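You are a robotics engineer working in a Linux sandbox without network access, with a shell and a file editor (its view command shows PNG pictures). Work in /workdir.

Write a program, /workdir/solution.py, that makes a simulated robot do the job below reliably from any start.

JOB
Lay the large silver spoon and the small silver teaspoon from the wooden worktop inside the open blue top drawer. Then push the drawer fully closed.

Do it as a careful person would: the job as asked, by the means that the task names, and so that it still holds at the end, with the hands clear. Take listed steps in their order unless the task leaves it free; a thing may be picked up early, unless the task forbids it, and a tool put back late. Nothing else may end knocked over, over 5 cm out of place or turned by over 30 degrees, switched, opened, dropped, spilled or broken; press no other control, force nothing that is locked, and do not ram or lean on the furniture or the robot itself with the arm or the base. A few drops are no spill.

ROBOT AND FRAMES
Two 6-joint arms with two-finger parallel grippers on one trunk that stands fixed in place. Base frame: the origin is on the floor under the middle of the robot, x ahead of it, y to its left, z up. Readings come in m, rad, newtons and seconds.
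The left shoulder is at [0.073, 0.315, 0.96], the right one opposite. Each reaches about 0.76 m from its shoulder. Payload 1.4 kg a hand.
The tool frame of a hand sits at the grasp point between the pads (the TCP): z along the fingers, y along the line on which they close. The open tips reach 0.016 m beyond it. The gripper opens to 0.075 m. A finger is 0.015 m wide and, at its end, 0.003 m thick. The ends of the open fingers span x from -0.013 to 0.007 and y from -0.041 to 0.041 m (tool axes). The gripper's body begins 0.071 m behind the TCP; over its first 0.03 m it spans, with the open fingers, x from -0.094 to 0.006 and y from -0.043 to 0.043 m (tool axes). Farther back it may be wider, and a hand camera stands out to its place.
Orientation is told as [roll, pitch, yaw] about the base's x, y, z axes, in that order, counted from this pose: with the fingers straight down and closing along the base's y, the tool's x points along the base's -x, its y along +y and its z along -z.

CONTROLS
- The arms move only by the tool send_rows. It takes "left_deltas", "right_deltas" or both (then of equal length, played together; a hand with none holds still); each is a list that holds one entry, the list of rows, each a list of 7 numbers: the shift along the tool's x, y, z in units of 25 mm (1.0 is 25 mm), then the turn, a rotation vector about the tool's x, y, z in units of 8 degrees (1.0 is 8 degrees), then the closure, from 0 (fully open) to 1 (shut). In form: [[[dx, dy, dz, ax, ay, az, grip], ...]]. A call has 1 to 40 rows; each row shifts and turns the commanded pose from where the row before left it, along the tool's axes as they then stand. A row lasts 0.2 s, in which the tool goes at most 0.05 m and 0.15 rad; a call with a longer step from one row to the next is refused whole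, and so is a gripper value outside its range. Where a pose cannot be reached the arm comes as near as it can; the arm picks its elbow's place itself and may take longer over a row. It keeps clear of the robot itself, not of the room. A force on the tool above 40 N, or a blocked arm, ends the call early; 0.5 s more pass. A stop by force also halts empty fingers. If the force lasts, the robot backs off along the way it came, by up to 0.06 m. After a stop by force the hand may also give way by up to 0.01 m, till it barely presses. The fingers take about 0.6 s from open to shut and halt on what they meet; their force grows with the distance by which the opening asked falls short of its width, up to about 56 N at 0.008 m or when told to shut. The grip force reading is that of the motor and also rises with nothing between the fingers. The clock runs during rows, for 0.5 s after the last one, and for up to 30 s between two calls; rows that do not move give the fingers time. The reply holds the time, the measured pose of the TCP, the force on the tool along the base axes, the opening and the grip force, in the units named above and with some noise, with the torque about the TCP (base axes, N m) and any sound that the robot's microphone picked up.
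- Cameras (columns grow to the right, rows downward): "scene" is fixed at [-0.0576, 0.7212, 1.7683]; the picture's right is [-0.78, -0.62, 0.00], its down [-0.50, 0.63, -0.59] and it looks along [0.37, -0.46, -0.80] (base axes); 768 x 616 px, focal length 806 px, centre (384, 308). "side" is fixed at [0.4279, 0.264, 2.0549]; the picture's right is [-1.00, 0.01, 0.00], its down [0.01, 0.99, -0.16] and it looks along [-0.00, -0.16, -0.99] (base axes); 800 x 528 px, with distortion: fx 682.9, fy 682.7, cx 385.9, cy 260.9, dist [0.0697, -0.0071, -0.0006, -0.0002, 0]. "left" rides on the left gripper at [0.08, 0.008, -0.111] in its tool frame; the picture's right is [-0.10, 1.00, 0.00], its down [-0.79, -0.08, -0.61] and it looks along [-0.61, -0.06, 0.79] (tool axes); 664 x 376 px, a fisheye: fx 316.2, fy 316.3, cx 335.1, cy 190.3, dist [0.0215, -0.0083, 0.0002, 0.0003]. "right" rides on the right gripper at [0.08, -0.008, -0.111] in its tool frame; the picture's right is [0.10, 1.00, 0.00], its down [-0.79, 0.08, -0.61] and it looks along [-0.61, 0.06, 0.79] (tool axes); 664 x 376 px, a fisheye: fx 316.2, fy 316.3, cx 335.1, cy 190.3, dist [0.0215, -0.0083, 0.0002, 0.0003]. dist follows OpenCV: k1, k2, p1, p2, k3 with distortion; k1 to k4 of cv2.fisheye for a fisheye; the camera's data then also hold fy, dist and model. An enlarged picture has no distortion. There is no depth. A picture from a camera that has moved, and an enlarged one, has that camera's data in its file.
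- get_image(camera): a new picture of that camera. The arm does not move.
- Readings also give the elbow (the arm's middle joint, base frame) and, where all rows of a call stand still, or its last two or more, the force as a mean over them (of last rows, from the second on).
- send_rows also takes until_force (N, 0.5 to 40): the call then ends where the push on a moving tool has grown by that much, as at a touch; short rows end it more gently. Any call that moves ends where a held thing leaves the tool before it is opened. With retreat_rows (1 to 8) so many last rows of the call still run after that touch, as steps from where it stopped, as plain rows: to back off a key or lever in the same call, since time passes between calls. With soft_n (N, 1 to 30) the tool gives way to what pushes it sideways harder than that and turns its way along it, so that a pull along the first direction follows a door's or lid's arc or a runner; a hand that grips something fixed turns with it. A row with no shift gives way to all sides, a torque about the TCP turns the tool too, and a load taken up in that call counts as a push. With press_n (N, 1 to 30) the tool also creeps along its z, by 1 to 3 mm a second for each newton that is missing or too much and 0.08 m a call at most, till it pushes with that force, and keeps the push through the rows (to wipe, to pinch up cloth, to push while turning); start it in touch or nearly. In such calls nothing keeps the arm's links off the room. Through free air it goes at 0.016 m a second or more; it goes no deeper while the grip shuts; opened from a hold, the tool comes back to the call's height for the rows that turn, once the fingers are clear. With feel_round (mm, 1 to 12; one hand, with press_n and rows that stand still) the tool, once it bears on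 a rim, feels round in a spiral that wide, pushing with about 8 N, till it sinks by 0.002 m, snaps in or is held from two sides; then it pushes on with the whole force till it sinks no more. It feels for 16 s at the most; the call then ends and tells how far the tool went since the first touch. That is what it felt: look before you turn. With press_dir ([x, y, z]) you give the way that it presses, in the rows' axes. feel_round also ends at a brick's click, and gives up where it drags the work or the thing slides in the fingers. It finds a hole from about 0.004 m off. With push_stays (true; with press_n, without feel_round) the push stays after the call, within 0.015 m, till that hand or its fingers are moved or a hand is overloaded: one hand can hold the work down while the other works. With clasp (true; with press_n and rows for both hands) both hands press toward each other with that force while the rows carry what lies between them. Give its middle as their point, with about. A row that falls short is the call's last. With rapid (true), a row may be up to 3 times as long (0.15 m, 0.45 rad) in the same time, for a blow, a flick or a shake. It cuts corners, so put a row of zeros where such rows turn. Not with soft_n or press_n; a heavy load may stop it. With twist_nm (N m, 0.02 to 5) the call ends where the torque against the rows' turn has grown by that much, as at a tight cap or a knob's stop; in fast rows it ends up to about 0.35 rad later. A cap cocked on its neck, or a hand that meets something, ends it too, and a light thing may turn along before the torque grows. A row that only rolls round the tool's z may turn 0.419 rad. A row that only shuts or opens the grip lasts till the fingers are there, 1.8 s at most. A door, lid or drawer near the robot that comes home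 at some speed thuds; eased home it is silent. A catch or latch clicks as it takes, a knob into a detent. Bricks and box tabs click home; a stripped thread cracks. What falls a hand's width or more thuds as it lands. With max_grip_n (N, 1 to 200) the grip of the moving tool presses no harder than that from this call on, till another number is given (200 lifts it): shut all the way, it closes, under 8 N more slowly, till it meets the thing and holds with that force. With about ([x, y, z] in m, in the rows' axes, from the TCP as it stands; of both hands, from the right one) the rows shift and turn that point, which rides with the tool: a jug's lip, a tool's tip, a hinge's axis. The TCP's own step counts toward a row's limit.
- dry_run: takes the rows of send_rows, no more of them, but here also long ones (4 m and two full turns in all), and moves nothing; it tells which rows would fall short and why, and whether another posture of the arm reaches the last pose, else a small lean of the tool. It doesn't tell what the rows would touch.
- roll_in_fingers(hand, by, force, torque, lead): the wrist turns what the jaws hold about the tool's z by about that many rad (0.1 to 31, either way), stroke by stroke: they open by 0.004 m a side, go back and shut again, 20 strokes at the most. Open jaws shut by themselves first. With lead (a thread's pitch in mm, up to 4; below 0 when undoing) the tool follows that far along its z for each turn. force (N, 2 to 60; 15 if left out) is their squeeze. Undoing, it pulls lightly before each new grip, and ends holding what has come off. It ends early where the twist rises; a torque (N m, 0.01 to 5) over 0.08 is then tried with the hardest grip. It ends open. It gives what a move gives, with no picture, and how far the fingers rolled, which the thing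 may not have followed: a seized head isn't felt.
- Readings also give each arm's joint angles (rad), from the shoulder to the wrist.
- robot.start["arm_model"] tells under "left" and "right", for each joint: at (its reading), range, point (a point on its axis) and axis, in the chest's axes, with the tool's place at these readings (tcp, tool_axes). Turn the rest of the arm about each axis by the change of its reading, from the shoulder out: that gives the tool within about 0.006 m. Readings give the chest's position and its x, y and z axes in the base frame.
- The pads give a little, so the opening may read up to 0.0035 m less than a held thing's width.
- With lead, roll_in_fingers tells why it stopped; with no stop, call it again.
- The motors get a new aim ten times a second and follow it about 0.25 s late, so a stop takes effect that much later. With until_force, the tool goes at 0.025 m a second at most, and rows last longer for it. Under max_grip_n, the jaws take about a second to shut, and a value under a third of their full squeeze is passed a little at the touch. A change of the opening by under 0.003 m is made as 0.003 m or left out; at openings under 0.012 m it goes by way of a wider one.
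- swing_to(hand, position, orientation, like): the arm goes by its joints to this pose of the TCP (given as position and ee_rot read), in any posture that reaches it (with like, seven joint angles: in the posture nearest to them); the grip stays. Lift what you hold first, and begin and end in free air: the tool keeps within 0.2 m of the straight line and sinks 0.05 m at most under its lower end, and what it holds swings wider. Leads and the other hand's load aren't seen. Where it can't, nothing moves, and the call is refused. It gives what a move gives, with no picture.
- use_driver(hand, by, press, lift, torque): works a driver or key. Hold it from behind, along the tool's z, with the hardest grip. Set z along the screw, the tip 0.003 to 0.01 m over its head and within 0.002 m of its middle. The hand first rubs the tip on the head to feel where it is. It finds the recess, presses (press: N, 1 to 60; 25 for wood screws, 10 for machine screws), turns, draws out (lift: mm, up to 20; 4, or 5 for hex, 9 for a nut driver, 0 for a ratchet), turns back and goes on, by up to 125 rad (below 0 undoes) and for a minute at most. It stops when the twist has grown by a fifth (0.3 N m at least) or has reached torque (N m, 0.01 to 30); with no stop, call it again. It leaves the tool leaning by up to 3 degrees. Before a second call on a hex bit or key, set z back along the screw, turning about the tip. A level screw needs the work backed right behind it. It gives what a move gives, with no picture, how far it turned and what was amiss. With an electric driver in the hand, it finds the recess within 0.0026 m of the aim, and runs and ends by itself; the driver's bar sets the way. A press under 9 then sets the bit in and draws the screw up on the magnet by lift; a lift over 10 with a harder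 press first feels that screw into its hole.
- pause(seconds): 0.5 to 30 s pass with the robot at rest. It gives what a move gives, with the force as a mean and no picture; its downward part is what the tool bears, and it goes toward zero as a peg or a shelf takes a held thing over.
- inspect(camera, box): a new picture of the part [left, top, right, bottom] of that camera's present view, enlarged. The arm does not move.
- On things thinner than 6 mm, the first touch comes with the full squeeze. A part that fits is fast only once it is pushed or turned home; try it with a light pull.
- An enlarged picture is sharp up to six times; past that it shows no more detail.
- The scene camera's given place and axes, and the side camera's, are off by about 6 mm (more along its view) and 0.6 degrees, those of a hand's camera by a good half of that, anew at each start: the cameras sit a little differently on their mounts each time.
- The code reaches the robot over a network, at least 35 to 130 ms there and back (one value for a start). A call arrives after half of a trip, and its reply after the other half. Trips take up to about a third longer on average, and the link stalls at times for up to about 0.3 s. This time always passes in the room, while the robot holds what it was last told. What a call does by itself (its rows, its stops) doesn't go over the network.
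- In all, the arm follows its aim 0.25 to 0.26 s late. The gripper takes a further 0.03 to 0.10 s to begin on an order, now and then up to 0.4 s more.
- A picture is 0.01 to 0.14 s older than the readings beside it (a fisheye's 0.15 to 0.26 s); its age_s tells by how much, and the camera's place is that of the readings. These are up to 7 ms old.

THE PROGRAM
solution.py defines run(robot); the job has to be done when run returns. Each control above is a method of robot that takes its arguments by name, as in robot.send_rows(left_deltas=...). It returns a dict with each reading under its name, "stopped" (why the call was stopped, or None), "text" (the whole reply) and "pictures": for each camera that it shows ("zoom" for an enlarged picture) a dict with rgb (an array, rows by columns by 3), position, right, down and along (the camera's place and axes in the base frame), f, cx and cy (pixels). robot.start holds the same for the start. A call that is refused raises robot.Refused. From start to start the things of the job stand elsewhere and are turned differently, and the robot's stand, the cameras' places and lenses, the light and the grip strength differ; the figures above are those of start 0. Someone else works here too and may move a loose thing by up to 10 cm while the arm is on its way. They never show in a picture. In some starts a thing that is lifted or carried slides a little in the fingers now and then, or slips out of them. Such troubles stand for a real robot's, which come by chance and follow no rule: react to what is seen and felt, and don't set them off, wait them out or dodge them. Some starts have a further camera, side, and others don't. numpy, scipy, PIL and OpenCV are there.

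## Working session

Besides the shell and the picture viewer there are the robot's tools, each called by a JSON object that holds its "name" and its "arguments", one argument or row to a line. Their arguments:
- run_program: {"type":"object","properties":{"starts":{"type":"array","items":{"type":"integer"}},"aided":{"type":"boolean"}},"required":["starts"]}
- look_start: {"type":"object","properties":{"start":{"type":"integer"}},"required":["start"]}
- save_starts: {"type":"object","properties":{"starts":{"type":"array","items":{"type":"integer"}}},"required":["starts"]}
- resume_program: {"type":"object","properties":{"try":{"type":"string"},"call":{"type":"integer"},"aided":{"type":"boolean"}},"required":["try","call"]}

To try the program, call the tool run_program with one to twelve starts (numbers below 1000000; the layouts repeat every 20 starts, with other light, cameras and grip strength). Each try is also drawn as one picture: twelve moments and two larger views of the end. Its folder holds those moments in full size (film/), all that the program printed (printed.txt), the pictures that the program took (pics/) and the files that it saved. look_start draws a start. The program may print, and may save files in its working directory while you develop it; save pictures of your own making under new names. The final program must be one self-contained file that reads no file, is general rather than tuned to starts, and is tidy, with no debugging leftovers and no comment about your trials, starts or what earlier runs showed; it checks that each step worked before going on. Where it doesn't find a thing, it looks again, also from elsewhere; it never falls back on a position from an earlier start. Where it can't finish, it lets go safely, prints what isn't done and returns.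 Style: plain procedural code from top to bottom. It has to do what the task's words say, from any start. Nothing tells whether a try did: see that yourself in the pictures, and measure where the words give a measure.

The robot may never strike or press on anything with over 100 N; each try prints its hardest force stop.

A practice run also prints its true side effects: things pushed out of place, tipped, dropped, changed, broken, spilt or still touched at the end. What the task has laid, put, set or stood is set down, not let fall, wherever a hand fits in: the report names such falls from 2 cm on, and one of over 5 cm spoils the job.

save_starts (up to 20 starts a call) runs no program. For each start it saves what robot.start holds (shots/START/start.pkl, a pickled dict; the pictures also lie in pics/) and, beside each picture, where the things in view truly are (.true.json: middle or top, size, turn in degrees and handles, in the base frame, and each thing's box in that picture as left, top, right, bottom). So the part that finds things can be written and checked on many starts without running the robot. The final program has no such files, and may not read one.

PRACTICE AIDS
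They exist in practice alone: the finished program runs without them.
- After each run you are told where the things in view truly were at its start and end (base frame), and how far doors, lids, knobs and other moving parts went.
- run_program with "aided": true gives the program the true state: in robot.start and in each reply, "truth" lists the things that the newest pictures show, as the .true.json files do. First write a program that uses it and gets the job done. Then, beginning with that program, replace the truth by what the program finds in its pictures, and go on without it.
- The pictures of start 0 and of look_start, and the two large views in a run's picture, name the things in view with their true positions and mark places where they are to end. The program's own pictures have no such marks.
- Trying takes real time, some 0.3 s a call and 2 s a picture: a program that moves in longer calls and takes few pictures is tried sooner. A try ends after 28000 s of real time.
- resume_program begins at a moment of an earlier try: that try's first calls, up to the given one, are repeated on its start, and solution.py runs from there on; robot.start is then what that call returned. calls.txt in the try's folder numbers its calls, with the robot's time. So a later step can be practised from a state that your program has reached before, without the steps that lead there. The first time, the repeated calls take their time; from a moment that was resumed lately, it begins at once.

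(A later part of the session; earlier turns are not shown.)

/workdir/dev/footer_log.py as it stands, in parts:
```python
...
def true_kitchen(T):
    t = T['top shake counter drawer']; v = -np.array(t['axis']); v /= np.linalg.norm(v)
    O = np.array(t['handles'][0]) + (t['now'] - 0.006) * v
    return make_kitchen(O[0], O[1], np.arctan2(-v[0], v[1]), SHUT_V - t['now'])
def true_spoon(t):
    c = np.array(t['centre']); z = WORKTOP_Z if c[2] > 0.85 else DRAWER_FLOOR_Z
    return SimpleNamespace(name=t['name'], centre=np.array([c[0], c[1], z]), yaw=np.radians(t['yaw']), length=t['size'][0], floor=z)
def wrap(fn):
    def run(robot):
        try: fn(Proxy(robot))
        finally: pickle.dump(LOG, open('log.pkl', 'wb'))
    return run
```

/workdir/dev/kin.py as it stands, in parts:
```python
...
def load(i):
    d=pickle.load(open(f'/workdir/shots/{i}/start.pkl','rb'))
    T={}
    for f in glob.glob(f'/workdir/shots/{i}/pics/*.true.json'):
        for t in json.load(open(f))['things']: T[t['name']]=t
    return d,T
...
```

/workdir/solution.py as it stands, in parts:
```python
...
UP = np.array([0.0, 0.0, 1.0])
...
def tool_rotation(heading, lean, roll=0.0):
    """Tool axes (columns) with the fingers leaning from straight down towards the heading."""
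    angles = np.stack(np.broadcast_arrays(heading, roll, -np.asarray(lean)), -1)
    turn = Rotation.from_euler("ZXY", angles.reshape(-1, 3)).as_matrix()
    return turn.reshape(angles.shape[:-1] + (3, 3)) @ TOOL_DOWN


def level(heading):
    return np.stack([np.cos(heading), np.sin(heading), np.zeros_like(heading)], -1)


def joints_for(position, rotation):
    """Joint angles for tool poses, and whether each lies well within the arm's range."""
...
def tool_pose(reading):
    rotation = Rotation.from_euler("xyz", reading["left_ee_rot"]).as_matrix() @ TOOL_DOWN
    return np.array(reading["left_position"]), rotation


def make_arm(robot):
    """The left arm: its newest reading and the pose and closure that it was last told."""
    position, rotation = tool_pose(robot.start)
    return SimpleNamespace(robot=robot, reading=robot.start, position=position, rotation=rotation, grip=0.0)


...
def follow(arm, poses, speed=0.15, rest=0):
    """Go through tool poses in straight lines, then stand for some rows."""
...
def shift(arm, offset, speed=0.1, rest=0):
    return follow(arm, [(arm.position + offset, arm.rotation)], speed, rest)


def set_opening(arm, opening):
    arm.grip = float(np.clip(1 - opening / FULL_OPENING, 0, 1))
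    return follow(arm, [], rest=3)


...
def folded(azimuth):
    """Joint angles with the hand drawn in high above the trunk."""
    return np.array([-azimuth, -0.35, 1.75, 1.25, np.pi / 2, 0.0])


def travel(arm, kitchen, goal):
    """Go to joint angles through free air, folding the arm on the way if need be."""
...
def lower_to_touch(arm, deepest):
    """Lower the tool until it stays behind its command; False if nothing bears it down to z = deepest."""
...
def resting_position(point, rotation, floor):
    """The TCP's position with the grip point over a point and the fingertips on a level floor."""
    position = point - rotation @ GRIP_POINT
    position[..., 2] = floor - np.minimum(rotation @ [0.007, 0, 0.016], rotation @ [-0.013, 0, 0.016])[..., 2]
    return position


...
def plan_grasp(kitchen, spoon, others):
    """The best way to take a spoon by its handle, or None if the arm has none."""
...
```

```bash
cd /workdir/dev; cat footer_log.py footer_aided1.py; cat cam.py kin.py mont.py
```

```text
# ---- development only: logging proxy
import pickle, sys as _sys
np.set_printoptions(precision=4, suppress=True, linewidth=200)
LOG = []
class Proxy:
    def __init__(self, robot):
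        self._r = robot; self.start = robot.start; self.Refused = robot.Refused; self.n = 0; self.last = robot.start; self.truth = {}
        self._t(robot.start)
    def _t(self, r):
        for t in r.get('truth', []) or []: self.truth[t['name']] = t
    def __getattr__(self, name):
        f = getattr(self._r, name)
        def call(**kw):
            r = f(**kw); self.n += 1; self._t(r)
            fr = _sys._getframe(1); who = []
            while fr and len(who) < 6 and fr.f_code.co_name != 'run':
                who.append(fr.f_code.co_name); fr = fr.f_back
            if 'left_position' in r: self.last = r
            LOG.append(dict(n=self.n, call=name, who=who, kw={k: v for k, v in kw.items() if 'deltas' not in k},
                            r={k: v for k, v in r.items() if k not in ('pictures', 'right_deltas')}, last={k: v for k, v in self.last.items() if k.startswith('left') or k == 't'},
                            cams={c: {k: v for k, v in p.items() if k != 'rgb'} for c, p in r.get('pictures', {}).items()}))
            if 'left_position' in r:
                extra = [l for l in r['text'].split('\n') if not l.startswith(('left', 'right', 'chest', 't:'))]
                print('  #%d %s t%.0f p%s F%s o%.4f g%.0f %s' % (self.n, '<'.join(w for w in who if w not in ('send', 'follow'))[:44], r['t'], r['left_position'], r['left_contact_force'], r['left_opening'], r['left_grasp_force'], ' '.join(extra)[:230]))
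            else:
                print('  #%d %s %s' % (self.n, name, kw))
            return r
        return call
def true_kitchen(T):
    t = T['top shake counter drawer']; v = -np.array(t['axis']); v /= np.linalg.norm(v)
    O = np.array(t['handles'][0]) + (t['now'] - 0.006) * v
    return make_kitchen(O[0], O[1], np.arctan2(-v[0], v[1]), SHUT_V - t['now'])
def true_spoon(t):
    c = np.array(t['centre']); z = WORKTOP_Z if c[2] > 0.85 else DRAWER_FLOOR_Z
    return SimpleNamespace(name=t['name'], centre=np.array([c[0], c[1], z]), yaw=np.radians(t['yaw']), length=t['size'][0], floor=z)
def wrap(fn):
    def run(robot):
        try: fn(Proxy(robot))
        finally: pickle.dump(LOG, open('log.pkl', 'wb'))
    return run
def aided(robot):
    arm = make_arm(robot); T = robot.truth; kitchen = true_kitchen(T)
    def tell(n): t = T[n]; print('   TRUE', n, t['centre'], t['yaw'], t['tilt'], t['foot_top_z'])
    shift(arm, UP * max(0.0, 1.0 - arm.position[2]))
    travel(arm, kitchen, folded(kitchen.yaw - 0.1)); robot.get_image(camera='left'); robot.get_image(camera='scene')
    laid = []
    for name in ('spoon', 'teaspoon'):
        for attempt in range(3):
            spoon = true_spoon(T[name]); grasp = plan_grasp(kitchen, spoon, [])
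            if grasp is None: break
            print(name, grasp)
            heading = spoon.yaw + grasp.flip + grasp.skew; R = tool_rotation(heading, grasp.lean)
            p = resting_position(spoon.centre + grasp.along * spoon.length * level(spoon.yaw), R, spoon.floor)
            set_opening(arm, 0.075)
            for k, (back, up) in enumerate(LOOKS):
                q = p - back * level(heading) + up * UP
                if k == 0: travel(arm, kitchen, joints_for(q, R)[0])
                else: follow(arm, [(q, R)], 0.1, rest=1)
                robot.get_image(camera='left')
            if np.linalg.norm(true_spoon(T[name]).centre - spoon.centre) > 0.01:
                tell(name); shift(arm, 0.03 * UP - 0.05 * level(heading)); continue
            set_opening(arm, GRASP_OPENING)
            shift(arm, -0.02 * UP, 0.05)
            ok = lower_to_touch(arm, p[2] - 0.03)
            print('   touch', ok, 'read-planned', tool_pose(arm.reading)[0] - p, 'cmd', arm.position)
            robot.get_image(camera='left'); tell(name)
            set_opening(arm, 0.0); tell(name)
            shift(arm, 0.06 * UP, 0.06, rest=1); robot.get_image(camera='left'); tell(name)
            if T[name]['centre'][2] < 0.93: continue
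            place = plan_place(kitchen, spoon, grasp, laid)
            Rp = tool_rotation(place.heading, grasp.lean)
            over = leaning_pose(place.position + 0.19 * UP, place.heading, grasp.lean)
            ok = follow(arm, [over], 0.12); robot.get_image(camera='left'); tell(name)
            ok = ok and follow(arm, [(place.position + 0.06 * UP, Rp), (place.position + 0.03 * UP, Rp)], 0.1); robot.get_image(camera='left'); tell(name)
            ok = ok and lower_to_touch(arm, place.position[2] - 0.03)
            print('   touch', ok, 'read-planned', tool_pose(arm.reading)[0] - place.position); tell(name)
            set_opening(arm, GRASP_OPENING); tell(name)
            follow(arm, [(place.position + 0.06 * UP, Rp)], 0.08, rest=1); robot.get_image(camera='left'); tell(name)
            follow(arm, [over], 0.15)
            if T[name]['centre'][2] < 0.8: laid.append(place.spoon); break
    set_opening(arm, 0.0)
    tips, Rs = plan_push(kitchen)
    poses = [(t - R @ FINGER_TIP, R) for t, R in zip(tips, Rs)]
    p0, R0 = poses[0]; p0 = p0 - 0.05 * kitchen.axes[1]
    travel(arm, kitchen, joints_for(p0 + 0.11 * UP, R0)[0]); robot.get_image(camera='left')
    follow(arm, [(p0, R0)], 0.1)
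    def drawer(): print('   drawer', T['top shake counter drawer']['now'], 'tip v', to_kitchen(kitchen, tool_pose(arm.reading)[0] + tool_pose(arm.reading)[1] @ FINGER_TIP), 'lag', (tool_pose(arm.reading)[0] - arm.position) @ kitchen.axes.T)
    for pose in poses[:-1]:
        follow(arm, [pose], 0.06); drawer()
    follow(arm, [(poses[-1][0] - 0.02 * kitchen.axes[1], poses[-1][1])], 0.03); drawer()
    for k in range(7):
        shift(arm, 0.008 * kitchen.axes[1], 0.02); drawer()
    robot.get_image(camera='left')
    shift(arm, -0.1 * kitchen.axes[1]); robot.get_image(camera='left'); robot.get_image(camera='scene'); drawer()
run = wrap(aided)
import numpy as np, cv2, json
def loadpic(base):
    c=json.load(open(base+'.json')); c={k:(np.array(v) if isinstance(v,list) else v) for k,v in c.items()}
    c['rgb']=cv2.imread(base+'.png')[:,:,::-1].copy(); return c
def project(c,P):
    d=(np.asarray(P,float)-c['position'])@np.array([c['right'],c['down'],c['along']]).T
    x,y,z=d[...,0],d[...,1],d[...,2]
    if c.get('model')=='fisheye':
        r=np.hypot(x,y)+1e-12; t=np.arctan2(r,z); k=c['dist']; t2=t*t
        s=t*(1+t2*(k[0]+t2*(k[1]+t2*(k[2]+t2*k[3]))))/r
        x,y=x*s,y*s
    else:
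        z=np.maximum(z,1e-3); x,y=x/z,y/z
        if 'dist' in c:
            k1,k2,p1,p2,k3=c['dist']; r2=np.minimum(x*x+y*y,2); g=1+r2*(k1+r2*(k2+r2*k3))
            x,y=x*g+2*p1*x*y+p2*(r2+2*x*x),y*g+p1*(r2+2*y*y)+2*p2*x*y
    return np.stack([c['cx']+c['f']*x,c['cy']+c.get('fy',c['f'])*y],-1)
def rays(c,uv):
    uv=np.asarray(uv,float).reshape(-1,1,2)
    K=np.array([[c['f'],0,c['cx']],[0,c.get('fy',c['f']),c['cy']],[0,0,1]])
    if c.get('model')=='fisheye': n=cv2.fisheye.undistortPoints(uv,K,np.array(c['dist'],float))
    else: n=cv2.undistortPoints(uv,K,np.array(c.get('dist',np.zeros(5)),float))
    n=n.reshape(-1,2)
    return n[:,:1]*c['right']+n[:,1:]*c['down']+c['along']
def hit(c,uv,z):
    d=rays(c,uv); return c['position']+d*((z-c['position'][2])/d[:,2:])
def frame(T):
    t=T['top shake counter drawer']; v=-np.array(t['axis']); v/=np.linalg.norm(v); u=np.array([v[1],-v[0],0])
    o=np.array(t['handles'][0]); o[2]=0
    return o,np.array([u,v,[0,0,1]])
def rect(c,o,B,ur,vr,z,res=0.001):
    U,V=np.meshgrid(np.arange(*ur,res),np.arange(*vr,res)[::-1])
    P=o+np.stack([U,V,U*0+z],-1)@B
    uv=project(c,P).astype(np.float32)
    return cv2.remap(c['rgb'],uv[...,0],uv[...,1],cv2.INTER_LINEAR)
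import numpy as np, pickle, json, glob
from scipy.spatial.transform import Rotation as Rot
J=[0,1,3,4,5,6]
def load(i):
    d=pickle.load(open(f'/workdir/shots/{i}/start.pkl','rb'))
    T={}
    for f in glob.glob(f'/workdir/shots/{i}/pics/*.true.json'):
        for t in json.load(open(f))['things']: T[t['name']]=t
    return d,T
def model(d,hand='left'):
    m=d['arm_model'][hand]
    c=np.array(d['chest position'])
    ax=np.array(m['axis'])[J]; ax/=np.linalg.norm(ax,axis=1)[:,None]
    return dict(at=np.array(m['at'])[J],rng=np.array(m['range'])[J],pt=np.array(m['point'])[J]+c,ax=ax,tcp=np.array(m['tcp'])+c,R=Rot.from_matrix(np.array(m['tool_axes']).T).as_matrix())
def fk(m,q):
    R=np.eye(3);t=np.zeros(3);P=[];A=[]
    for k in range(6):
        P.append(R@m['pt'][k]+t);A.append(R@m['ax'][k])
        Rk=Rot.from_rotvec(m['ax'][k]*(q[k]-m['at'][k])).as_matrix()
        t=t+R@(m['pt'][k]-Rk@m['pt'][k]);R=R@Rk
    return R@m['tcp']+t,R@m['R'],np.array(P),np.array(A)
if __name__=='__main__':
    np.set_printoptions(precision=4,suppress=True)
    for i in [0,3,14]:
        d,T=load(i)
        for h in ['left','right']:
            m=model(d,h)
            p,R,P,A=fk(m,[0,0,np.pi/2,np.pi/2,np.pi/2,0])
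            print(i,h,p);print(R);print(np.hstack([P,A]))
import cv2,numpy as np,sys
def mont(files,out,cols=2,w=664,label=True):
    ims=[]
    for f in files:
        im=cv2.imread(f) if isinstance(f,str) else f
        im=cv2.resize(im,(w,int(round(im.shape[0]*w/im.shape[1]))),interpolation=cv2.INTER_AREA)
        if label and isinstance(f,str): cv2.putText(im,f.split('/')[-1][:-4],(5,18),0,0.55,(0,255,0),1)
        ims.append(im)
    rows=[]
    for k in range(0,len(ims),cols):
        r=ims[k:k+cols]; h=max(i.shape[0] for i in r)
        r=[cv2.copyMakeBorder(i,0,h-i.shape[0],0,0,0) for i in r]+[np.zeros((h,w,3),np.uint8)]*(cols-len(r))
        rows.append(np.hstack(r))
    cv2.imwrite(out,np.vstack(rows))
if __name__=='__main__':
    mont(sys.argv[3:],'/workdir/dev/a.png',int(sys.argv[1]),int(sys.argv[2]))
```

```bash
cd /workdir/runs/006_start0; ls . pics film; cat printed.txt | cut -c1-260
```

```text
.:
calls.txt
film
film.png
log.pkl
pics
printed.txt
solution.py

film:
00_0s.png
01_8s.png
02_20s.png
03_32s.png
04_44s.png
05_57s.png
06_75s.png
07_88s.png
08_99s.png
09_112s.png
10_126s.png
11_128s.png

pics:
000_left.json
000_left.png
000_right.json
000_right.png
000_scene.json
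000_scene.png
000_side.json
000_side.png
004_left.json
004_left.png
005_scene.json
005_scene.png
009_left.json
009_left.png
011_left.json
011_left.png
013_left.json
013_left.png
018_left.json
018_left.png
020_left.json
020_left.png
022_left.json
022_left.png
031_left.json
031_left.png
034_left.json
034_left.png
037_left.json
037_left.png
039_left.json
039_left.png
049_left.json
049_left.png
054_left.json
054_left.png
056_left.json
056_left.png
058_left.json
058_left.png
066_left.json
066_left.png
070_left.json
070_left.png
074_left.json
074_left.png
076_left.json
076_left.png
078_left.json
078_left.png
086_left.json
086_left.png
090_left.json
090_left.png
092_left.json
092_left.png
093_left.json
093_left.png
097_left.json
097_left.png
103_left.json
103_left.png
124_left.json
124_left.png
126_left.json
126_left.png
127_scene.json
127_scene.png
  #1 shift<aided t2 p[0.1976, 0.5174, 0.9957] F[-1.0, -2.7, -3.5] o0.0750 g0 
  #2 travel<aided t8 p[0.2083, 0.1186, 1.0761] F[1.3, 0.2, 1.6] o0.0750 g0 
  #3 get_image {'camera': 'left'}
  #4 get_image {'camera': 'scene'}
spoon namespace(along=np.float64(-0.07200000000000006), flip=np.float64(3.141592653589793), skew=np.float64(0.3141592653589793), lean=np.float64(0.5585053606381855), cost=np.float64(2.9835824041307912))
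  #5 set_opening<aided t9 p[0.2083, 0.1186, 1.0761] F[1.3, 0.6, 0.9] o0.0750 g0 
  #6 travel<aided t14 p[0.4931, 0.4241, 1.0406] F[-4.4, -3.1, -2.1] o0.0750 g0 
  #7 get_image {'camera': 'left'}
  #8 aided t15 p[0.5382, 0.3838, 1.0065] F[-1.8, -0.8, -0.3] o0.0750 g0 
  #9 get_image {'camera': 'left'}
  #10 aided t17 p[0.5835, 0.3447, 0.977] F[-3.2, -0.2, 0.4] o0.0750 g0 
  #11 get_image {'camera': 'left'}
   TRUE spoon [0.662, 0.325, 0.919] 129.0 17 [0.904, 0.934]
  #12 shift<aided t18 p[0.5518, 0.377, 0.9974] F[10.0, 2.2, 3.7] o0.0750 g0 
spoon namespace(along=np.float64(-0.024000000000000077), flip=np.float64(3.141592653589793), skew=np.float64(0.20943951023931956), lean=np.float64(0.8726646259971648), cost=np.float64(5.702636844272599))
  #13 set_opening<aided t20 p[0.5518, 0.3771, 0.9971] F[5.4, 1.7, 1.5] o0.0750 g0 
  #14 travel<aided t21 p[0.5674, 0.4007, 1.0286] F[-3.0, -2.6, -2.5] o0.0750 g0 
  #15 get_image {'camera': 'left'}
  #16 aided t23 p[0.6106, 0.3634, 1.0028] F[-11.2, -2.7, -3.3] o0.0750 g0 
  #17 get_image {'camera': 'left'}
  #18 aided t24 p[0.6579, 0.3261, 0.9779] F[-5.2, -1.0, -0.7] o0.0750 g0 
  #19 get_image {'camera': 'left'}
  #20 set_opening<aided t26 p[0.6597, 0.3268, 0.9746] F[-1.4, 0.8, 0.3] o0.0295 g0 
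  #21 shift<aided t27 p[0.6596, 0.3265, 0.9452] F[-5.0, -0.9, -1.1] o0.0295 g0 
  #22 shift<lower_to_touch<aided t28 p[0.6598, 0.3263, 0.9347] F[7.1, 1.7, 1.0] o0.0295 g0 
  #23 shift<lower_to_touch<aided t30 p[0.6599, 0.3258, 0.9242] F[14.2, 4.1, 1.7] o0.0295 g0 
  #24 shift<lower_to_touch<aided t31 p[0.6597, 0.3261, 0.9238] F[6.9, 2.4, 3.5] o0.0295 g0 
  #25 shift<lower_to_touch<aided t32 p[0.6596, 0.3262, 0.9229] F[6.4, 3.5, 5.7] o0.0298 g1 
   touch True read-planned [-0.0005  0.0009 -0.0027] cmd [0.6601 0.3253 0.9106]
  #26 get_image {'camera': 'left'}
   TRUE spoon [0.662, 0.325, 0.919] 129.0 17 [0.904, 0.934]
  #27 set_opening<aided t33 p[0.664, 0.3247, 0.924] F[1.7, 0.1, 2.1] o0.0015 g56 
   TRUE spoon [0.668, 0.324, 0.924] 132.0 90 [0.896, 0.953]
  #28 shift<aided t35 p[0.6587, 0.3257, 0.9726] F[-3.6, -1.1, -0.6] o0.0015 g56 
  #29 get_image {'camera': 'left'}
   TRUE spoon [0.662, 0.326, 0.972] 133.0 89 [0.94, 1.003]
  #30 aided t38 p[0.5414, 0.13, 0.9573] F[0.7, 1.0, -0.5] o0.0015 g56 
  #31 get_image {'camera': 'left'}
   TRUE spoon [0.545, 0.128, 0.959] 127.0 88 [0.926, 0.991]
  #32 aided t40 p[0.5425, 0.1291, 0.8099] F[-0.9, 0.2, 2.7] o0.0015 g56 
  #33 get_image {'camera': 'left'}
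   TRUE spoon [0.546, 0.128, 0.812] 127.0 89 [0.781, 0.843]
  #34 shift<lower_to_touch<aided t42 p[0.543, 0.1297, 0.8005] F[1.3, 0.2, 1.9] o0.0015 g56 
  #35 shift<lower_to_touch<aided t43 p[0.5424, 0.1298, 0.7894] F[0.2, 0.2, 1.4] o0.0015 g56 
  #36 shift<lower_to_touch<aided t44 p[0.5426, 0.1302, 0.7799] F[0.0, 1.3, 3.6] o0.0015 g56 
  #37 shift<lower_to_touch<aided t45 p[0.5439, 0.1296, 0.7722] F[-2.1, 0.6, 2.6] o0.0015 g56 
  #38 shift<lower_to_touch<aided t46 p[0.5474, 0.1285, 0.77] F[-5.2, 1.5, 5.5] o0.0015 g56 
   touch True read-planned [ 0.0048 -0.0009 -0.0056]
   TRUE spoon [0.551, 0.126, 0.774] 127.0 90 [0.745, 0.802]
  #39 set_opening<aided t48 p[0.5469, 0.1285, 0.7693] F[-3.9, 1.8, 4.4] o0.0295 g0 
   TRUE spoon [0.549, 0.128, 0.768] 112.0 14 [0.755, 0.782]
  #40 aided t50 p[0.5374, 0.1312, 0.827] F[-0.3, -0.5, -2.5] o0.0295 g0 
  #41 get_image {'camera': 'left'}
   TRUE spoon [0.548, 0.128, 0.768] 111.0 14 [0.755, 0.782]
  #42 aided t52 p[0.5414, 0.1298, 0.9581] F[4.4, -0.9, -1.8] o0.0295 g0 
teaspoon namespace(along=np.float64(-0.12000000000000005), flip=np.float64(3.141592653589793), skew=np.float64(0.0), lean=np.float64(0.4188790204786391), cost=np.float64(0.26458249187022664))
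  #43 set_opening<aided t53 p[0.5413, 0.1306, 0.9583] F[0.2, 0.3, -1.9] o0.0750 g0 
  #44 travel<aided t57 p[0.476, 0.3518, 1.0391] F[-3.2, -0.8, -2.9] o0.0750 g0 
  #45 get_image {'camera': 'left'}
  #46 aided t59 p[0.5149, 0.311, 1.0044] F[-6.4, -0.5, -2.3] o0.0750 g0 
  #47 get_image {'camera': 'left'}
  #48 aided t60 p[0.5571, 0.2695, 0.9749] F[-13.2, 0.4, -4.4] o0.0750 g0 
  #49 get_image {'camera': 'left'}
  #50 set_opening<aided t62 p[0.5606, 0.269, 0.9733] F[-3.8, 0.8, -3.1] o0.0304 g0 
  #51 shift<aided t63 p[0.561, 0.269, 0.9456] F[9.0, 0.6, 2.1] o0.0304 g0 
  #52 shift<lower_to_touch<aided t64 p[0.5604, 0.2694, 0.9364] F[9.2, 0.5, 2.4] o0.0304 g0 
  #53 shift<lower_to_touch<aided t66 p[0.5609, 0.2692, 0.9259] F[6.9, 0.5, 1.1] o0.0304 g0 
  #54 shift<lower_to_touch<aided t67 p[0.5602, 0.2695, 0.9242] F[3.6, -0.1, 3.1] o0.0304 g0 
  #55 shift<lower_to_touch<aided t68 p[0.5603, 0.2693, 0.9238] F[4.4, 0.6, 5.1] o0.0304 g0 
   touch True read-planned [-0.0023  0.0019 -0.0037] cmd [0.5626 0.2674 0.9125]
  #56 get_image {'camera': 'left'}
   TRUE teaspoon [0.553, 0.277, 0.917] 135.0 0 [0.91, 0.924]
  #57 set_opening<aided t70 p[0.5566, 0.2621, 0.9245] F[1.3, -0.4, 5.1] o0.0019 g56 
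   TRUE teaspoon [0.55, 0.268, 0.922] 125.0 89 [0.897, 0.947]
  #58 shift<aided t72 p[0.559, 0.2652, 0.9754] F[-0.1, 0.6, -0.6] o0.0000 g40 stopped in row 6 (left hand): the held thing left the tool; the commanded pose is now the measured one
  #59 get_image {'camera': 'left'}
   TRUE teaspoon [0.575, 0.281, 0.917] 114.0 18 [0.906, 0.929]
teaspoon namespace(along=np.float64(-0.16800000000000004), flip=np.float64(3.141592653589793), skew=np.float64(0.20943951023931956), lean=np.float64(0.6283185307179586), cost=np.float64(2.5094176186753465))
  #60 set_opening<aided t73 p[0.5591, 0.2655, 0.9758] F[1.4, 0.0, 0.3] o0.0750 g0 
  #61 travel<aided t75 p[0.5139, 0.362, 1.0313] F[4.1, 0.5, 1.1] o0.0750 g0 
  #62 get_image {'camera': 'left'}
  #63 aided t77 p[0.5458, 0.3126, 1.0087] F[-0.5, 1.0, 1.8] o0.0750 g0 
  #64 get_image {'camera': 'left'}
  #65 aided t78 p[0.579, 0.2648, 0.9746] F[-5.6, 0.5, -2.0] o0.0750 g0 
  #66 get_image {'camera': 'left'}
  #67 set_opening<aided t80 p[0.5799, 0.265, 0.9745] F[-5.4, 0.0, -1.8] o0.0304 g0 
  #68 shift<aided t82 p[0.5816, 0.2657, 0.9499] F[12.0, 1.4, 2.2] o0.0304 g0 
  #69 shift<lower_to_touch<aided t83 p[0.5817, 0.2651, 0.9382] F[4.7, 0.8, 1.0] o0.0304 g0 
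  #70 shift<lower_to_touch<aided t84 p[0.5822, 0.2648, 0.928] F[5.6, 0.8, 1.6] o0.0304 g0 
  #71 shift<lower_to_touch<aided t85 p[0.5825, 0.2649, 0.9255] F[7.4, 2.5, 4.9] o0.0304 g0 
  #72 shift<lower_to_touch<aided t86 p[0.5823, 0.265, 0.9251] F[7.2, 1.8, 7.7] o0.0304 g0 
   touch True read-planned [ 0.0005  0.0017 -0.002 ] cmd [0.5818 0.2633 0.9121]
  #73 get_image {'camera': 'left'}
   TRUE teaspoon [0.575, 0.281, 0.917] 114.0 18 [0.906, 0.929]
  #74 set_opening<aided t88 p[0.5823, 0.2624, 0.9259] F[0.0, 0.4, 3.3] o0.0015 g55 
   TRUE teaspoon [0.573, 0.277, 0.922] 117.0 90 [0.9, 0.944]
  #75 shift<aided t89 p[0.5805, 0.2634, 0.9749] F[-4.7, -0.4, -1.5] o0.0015 g56 
  #76 get_image {'camera': 'left'}
   TRUE teaspoon [0.571, 0.278, 0.97] 117.0 89 [0.947, 0.993]
  #77 aided t92 p[0.5271, 0.1449, 0.9619] F[0.1, -0.1, 0.2] o0.0000 g42 stopped in row 7 (left hand): the held thing left the tool; the commanded pose is now the measured one
  #78 get_image {'camera': 'left'}
   TRUE teaspoon [0.573, 0.121, 0.767] 102.0 18 [0.755, 0.779]
  #79 get_image {'camera': 'left'}
   TRUE teaspoon [0.573, 0.121, 0.767] 102.0 18 [0.755, 0.779]
   touch False read-planned [0.0266 0.0582 0.1848]
   TRUE teaspoon [0.573, 0.121, 0.767] 102.0 18 [0.755, 0.779]
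  #80 set_opening<aided t94 p[0.5272, 0.1452, 0.9619] F[0.0, 0.6, 1.2] o0.0301 g0 
   TRUE teaspoon [0.573, 0.121, 0.767] 102.0 18 [0.755, 0.779]
  #81 aided t96 p[0.5016, 0.0866, 0.8434] F[0.1, 1.5, 1.1] o0.0301 g0 
  #82 get_image {'camera': 'left'}
   TRUE teaspoon [0.573, 0.121, 0.767] 102.0 18 [0.755, 0.779]
  #83 aided t98 p[0.4996, 0.0877, 0.9569] F[-0.7, 0.3, -3.0] o0.0301 g0 
  #84 set_opening<aided t99 p[0.4997, 0.0876, 0.9578] F[3.0, 0.2, -0.3] o0.0000 g43 
  #85 travel<aided t105 p[0.2672, 0.0671, 0.9116] F[-0.5, 1.3, -0.4] o0.0000 g43 
  #86 get_image {'camera': 'left'}
  #87 aided t107 p[0.2674, 0.0645, 0.801] F[0.0, -0.2, 1.9] o0.0000 g43 
  #88 aided t109 p[0.3008, 0.1026, 0.7953] F[0.5, -3.3, -1.8] o0.0000 g43 
   drawer 0.32 tip v [-0.191  -0.2814  0.7814] lag [-0.0009 -0.0025 -0.0036]
  #89 aided t110 p[0.3217, 0.1219, 0.7911] F[-2.4, -3.8, -0.9] o0.0000 g43 
   drawer 0.2963 tip v [-0.1882 -0.2495  0.7803] lag [ 0.0017 -0.01   -0.0042]
  #90 aided t112 p[0.3501, 0.1487, 0.787] F[-3.1, -2.4, 1.7] o0.0000 g43 
   drawer 0.2564 tip v [-0.1863 -0.209   0.7784] lag [ 0.0034 -0.0095 -0.006 ]
  #91 aided t113 p[0.3792, 0.1766, 0.7861] F[-2.4, -2.8, -0.2] o0.0000 g43 
   drawer 0.2159 tip v [-0.1854 -0.1686  0.7776] lag [ 0.0042 -0.0092 -0.0069]
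  #92 aided t114 p[0.4094, 0.2024, 0.7836] F[-4.4, -0.9, 2.4] o0.0000 g42 
   drawer 0.1771 tip v [-0.1842 -0.1271  0.7776] lag [ 0.0052 -0.0078 -0.0069]
  #93 aided t116 p[0.4379, 0.23, 0.7859] F[-0.5, -2.7, 0.4] o0.0000 g44 
   drawer 0.138 tip v [-0.1837 -0.0874  0.78  ] lag [ 0.0059 -0.0081 -0.0046]
  #94 aided t117 p[0.4659, 0.2584, 0.786] F[-2.9, -3.3, 1.9] o0.0000 g43 
   drawer 0.0985 tip v [-0.1839 -0.0475  0.7802] lag [ 0.0056 -0.0083 -0.0045]
  #95 aided t118 p[0.4951, 0.2858, 0.7842] F[-3.1, -3.8, 3.6] o0.0000 g43 
   drawer 0.0598 tip v [-0.1825 -0.0067  0.7812] lag [ 0.007  -0.0075 -0.0036]
  #96 aided t120 p[0.5085, 0.2996, 0.7845] F[-4.3, -3.9, 1.0] o0.0000 g44 
   drawer 0.0412 tip v [-0.1828  0.0126  0.7815] lag [ 0.0067 -0.0083 -0.0033]
  #97 shift<aided t121 p[0.5138, 0.3052, 0.7847] F[-3.5, -3.5, 2.4] o0.0000 g43 
   drawer 0.0332 tip v [-0.1831  0.0203  0.7817] lag [ 0.0065 -0.0086 -0.0031]
  #98 shift<aided t122 p[0.5196, 0.3112, 0.7844] F[-4.0, -2.7, 2.0] o0.0000 g43 
   drawer 0.0251 tip v [-0.1832  0.0286  0.7814] lag [ 0.0063 -0.0082 -0.0034]
  #99 shift<aided t123 p[0.5258, 0.3207, 0.7856] F[-1.7, -0.8, 2.2] o0.0000 g43 
   drawer 0.0133 tip v [-0.1857  0.0398  0.7826] lag [ 0.004  -0.0051 -0.0022]
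  #100 shift<aided t124 p[0.5314, 0.3304, 0.7897] F[-2.6, -1.1, 3.7] o0.0000 g43 heard: click
   drawer 0.0 tip v [-0.1889  0.0507  0.7869] lag [ 0.0011 -0.0023  0.0019]
  #101 shift<aided t125 p[0.5343, 0.3327, 0.7909] F[-4.5, -2.4, 1.2] o0.0000 g43 
   drawer -0.0 tip v [-0.1885  0.0544  0.7882] lag [ 0.0015 -0.0066  0.0031]
  #102 shift<aided t126 p[0.5348, 0.3333, 0.7902] F[-11.5, -5.7, 5.4] o0.0000 g43 
   drawer -0.0 tip v [-0.1886  0.0552  0.7875] lag [ 0.0015 -0.0139  0.0024]
  #103 shift<aided t127 p[0.5355, 0.3338, 0.7902] F[-16.4, -8.2, 6.4] o0.0000 g43 
   drawer -0.0 tip v [-0.1886  0.0561  0.7876] lag [ 0.0016 -0.021   0.0024]
  #104 get_image {'camera': 'left'}
  #105 shift<aided t128 p[0.4791, 0.2792, 0.7835] F[1.2, 0.0, -3.1] o0.0000 g43 
  #106 get_image {'camera': 'left'}
  #107 get_image {'camera': 'scene'}
   drawer -0.0 tip v [-0.1897 -0.0225  0.7806] lag [ 0.0003  0.0005 -0.0043]
```

```bash
cd /workdir; P=runs/006_start0/pics; python3 dev/mont.py 2 664 $P/022_left.png $P/031_left.png $P/034_left.png $P/058_left.png $P/066_left.png $P/090_left.png
```

```text
(no output)
```

View /workdir/dev/a.png

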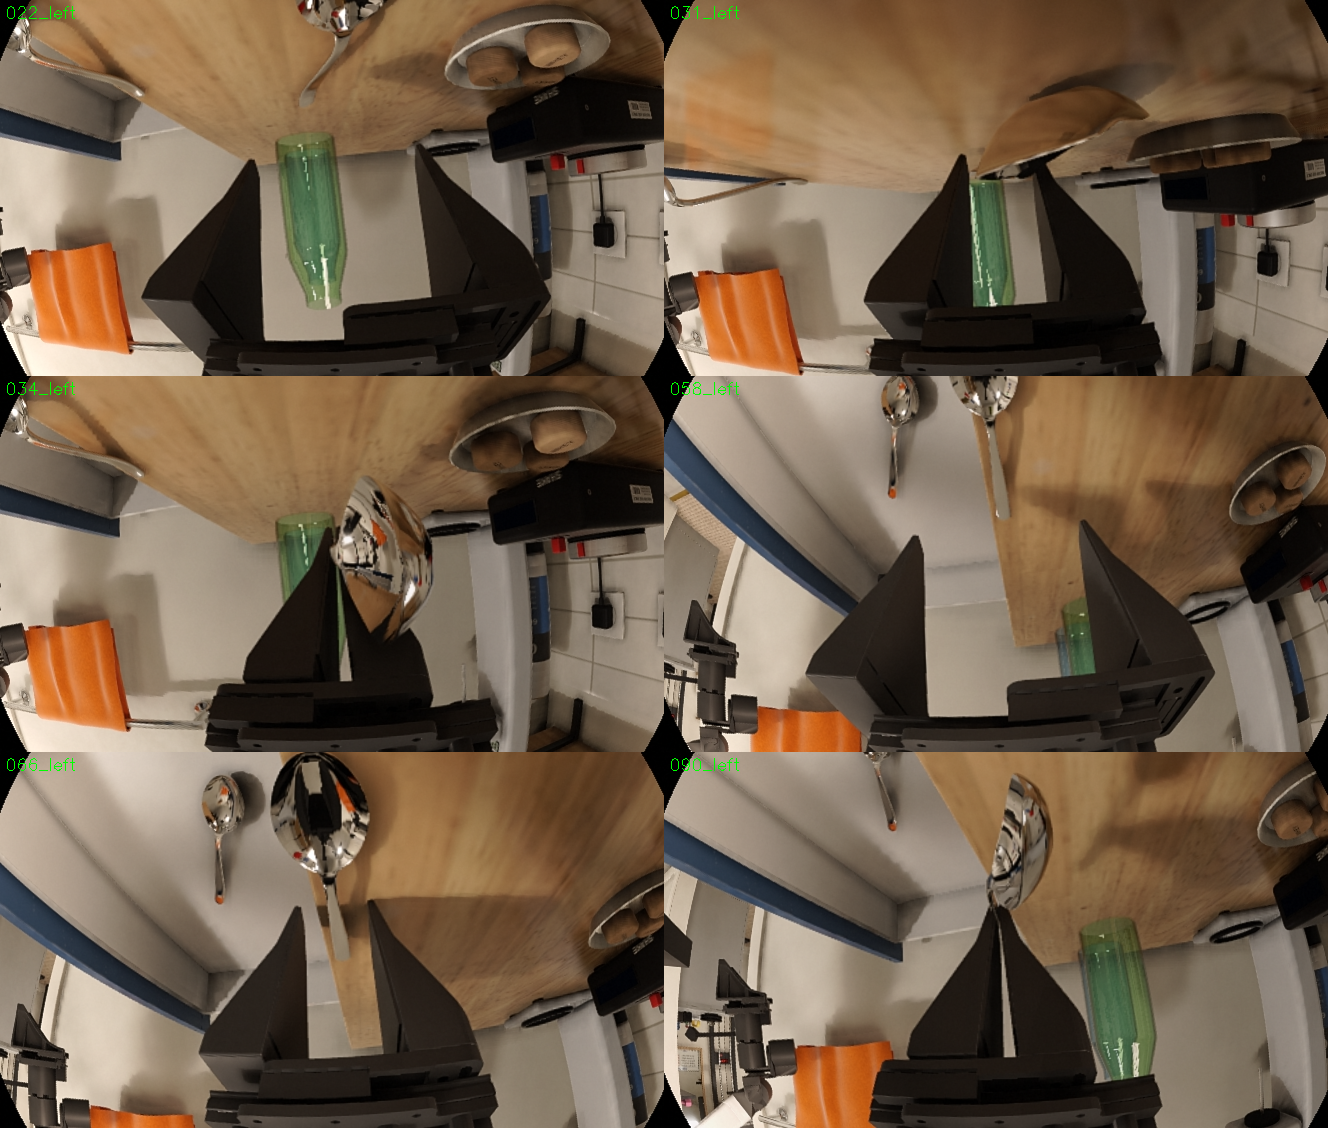

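```bash
cd /workdir/dev; python3 - <<'E'
from kin import load
import numpy as np
for i in range(0,60):
    d,T=load(i)
    if i<20 or i%7==0: print(i,[(n,T[n]['size'],T[n].get('tilt')) for n in T if 'spoon' in n], T['top shake counter drawer']['now'] if 'top shake counter drawer' in T else None)
d,T=load(0); print(T['spoon']); print(list(T))
E
cat > footer_grip.py <<'E'
def aided(robot):
    arm = make_arm(robot); T = robot.truth; kitchen = true_kitchen(T)
    def tell(n, w=''): t = T[n]; print('   TRUE', w, n, t['centre'], t['yaw'], t['tilt'], t['foot_top_z'], 'open', arm.reading['left_opening'], arm.reading['left_grasp_force'])
    shift(arm, UP * max(0.0, 1.0 - arm.position[2]))
    travel(arm, kitchen, folded(kitchen.yaw - 0.1))
    for name in ('spoon', 'teaspoon'):
        first = True
        for along, force in TRIALS:
            for attempt in range(2):
                spoon = true_spoon(T[name]); grasp = plan_grasp(kitchen, spoon, [])
                if grasp is None: break
                heading = spoon.yaw + grasp.flip + grasp.skew * 0; 
                p0 = spoon.centre + along * spoon.length * level(spoon.yaw)
                for lean in np.radians(np.arange(20, 54, 2)):
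                    R = tool_rotation(heading, lean); p = resting_position(p0, R, spoon.floor)
                    if joints_for(p, R)[1] and joints_for(p + 0.045 * UP, R)[1]: break
                else:
                    grasp = None; break
                set_opening(arm, 0.03 if along < 0.15 else 0.06)
                if first: travel(arm, kitchen, joints_for(p + 0.045 * UP, R)[0]); first = False
                else: follow(arm, [(p + 0.045 * UP, R)], 0.1, rest=1)
                shift(arm, -0.02 * UP, 0.05)
                if np.linalg.norm(true_spoon(T[name]).centre - spoon.centre) < 0.01: break
                tell(name, 'moved'); shift(arm, 0.03 * UP)
            if grasp is None: continue
            print('TRIAL', name, along, force, 'lean', np.degrees(lean).round(), 'flip', grasp.flip)
            ok = lower_to_touch(arm, p[2] - 0.03)
            lag = tool_pose(arm.reading)[0][2] - arm.position[2]
            shift(arm, UP * (lag - 0.003), 0.03)
            robot.get_image(camera='left'); tell(name, 'before')
            arm.grip = 1.0
            arm.reading = robot.send_rows(left_deltas=[[[0, 0, 0, 0, 0, 0, 1.0]] * 4], max_grip_n=force)
            tell(name, 'shut')
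            shift(arm, 0.03 * UP, 0.05, rest=2); robot.get_image(camera='left'); tell(name, 'lifted')
            shift(arm, -0.028 * UP, 0.04)
            set_opening(arm, 0.03 if along < 0.15 else 0.06); tell(name, 'released')
            shift(arm, 0.045 * UP)
        shift(arm, 0.04 * UP)
TRIALS = [(-0.3, 10), (-0.3, 25), (-0.2, 10), (-0.1, 10), (0.36, 10), (0.36, 25), (-0.3, 200)]
run = wrap(aided)
E
cat parts/*.py footer_log.py footer_grip.py > ../solution.py
```

```text
0 [('spoon', [0.189, 0.039, 0.018], 0), ('teaspoon', [0.14, 0.029, 0.014], 0)] 0.32
1 [('spoon', [0.189, 0.039, 0.018], 0), ('teaspoon', [0.14, 0.029, 0.014], 0)] 0.32
2 [('spoon', [0.189, 0.039, 0.018], 0), ('teaspoon', [0.14, 0.029, 0.014], 0)] 0.32
3 [('spoon', [0.189, 0.039, 0.018], 0), ('teaspoon', [0.14, 0.029, 0.014], 0)] 0.32
4 [('spoon', [0.189, 0.039, 0.018], 0), ('teaspoon', [0.14, 0.029, 0.014], 0)] 0.32
5 [('spoon', [0.189, 0.039, 0.018], 0), ('teaspoon', [0.14, 0.029, 0.014], 0)] 0.32
6 [('spoon', [0.189, 0.039, 0.018], 0), ('teaspoon', [0.14, 0.029, 0.014], 0)] 0.32
7 [('spoon', [0.189, 0.039, 0.018], 0), ('teaspoon', [0.14, 0.029, 0.014], 0)] 0.32
8 [('spoon', [0.189, 0.039, 0.018], 0), ('teaspoon', [0.14, 0.029, 0.014], 0)] 0.32
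9 [('spoon', [0.189, 0.039, 0.018], 0), ('teaspoon', [0.14, 0.029, 0.014], 0)] 0.32
10 [('spoon', [0.189, 0.039, 0.018], 0), ('teaspoon', [0.14, 0.029, 0.014], 0)] 0.32
11 [('spoon', [0.189, 0.039, 0.018], 0), ('teaspoon', [0.14, 0.029, 0.014], 0)] 0.32
12 [('spoon', [0.189, 0.039, 0.018], 0), ('teaspoon', [0.14, 0.029, 0.014], 0)] 0.32
13 [('spoon', [0.189, 0.039, 0.018], 0), ('teaspoon', [0.14, 0.029, 0.014], 0)] 0.32
14 [('spoon', [0.189, 0.039, 0.018], 0), ('teaspoon', [0.14, 0.029, 0.014], 0)] 0.32
15 [('spoon', [0.189, 0.039, 0.018], 0), ('teaspoon', [0.14, 0.029, 0.014], 0)] 0.32
16 [('spoon', [0.189, 0.039, 0.018], 0), ('teaspoon', [0.14, 0.029, 0.014], 3)] 0.32
17 [('spoon', [0.189, 0.039, 0.018], 0), ('teaspoon', [0.14, 0.029, 0.014], 0)] 0.32
18 [('spoon', [0.189, 0.039, 0.018], 0), ('teaspoon', [0.14, 0.029, 0.014], 0)] 0.32
19 [('spoon', [0.189, 0.039, 0.018], 0), ('teaspoon', [0.14, 0.029, 0.014], 0)] 0.32
21 [('spoon', [0.189, 0.039, 0.018], 0), ('teaspoon', [0.14, 0.029, 0.014], 0)] 0.32
28 [('spoon', [0.189, 0.039, 0.018], 0), ('teaspoon', [0.14, 0.029, 0.014], 0)] 0.32
35 [('spoon', [0.189, 0.039, 0.018], 0), ('teaspoon', [0.14, 0.029, 0.014], 0)] 0.32
42 [('spoon', [0.189, 0.039, 0.018], 0), ('teaspoon', [0.14, 0.029, 0.014], 0)] 0.32
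49 [('spoon', [0.189, 0.039, 0.018], 0), ('teaspoon', [0.14, 0.029, 0.014], 0)] 0.32
56 [('spoon', [0.189, 0.039, 0.018], 0), ('teaspoon', [0.14, 0.029, 0.014], 3)] 0.32
{'name': 'spoon', 'centre': [0.582, 0.353, 0.919], 'size': [0.189, 0.039, 0.018], 'yaw': 121.0, 'tilt': 0, 'foot_top_z': [0.91, 0.928], 'handles': [[0.595, 0.33, 0.918]], 'box': [205, 418, 263, 434]}
['spoon', 'top shake counter drawer inside', 'teaspoon', 'top shake counter drawer', 'gym towel', 'shaker cup']
```

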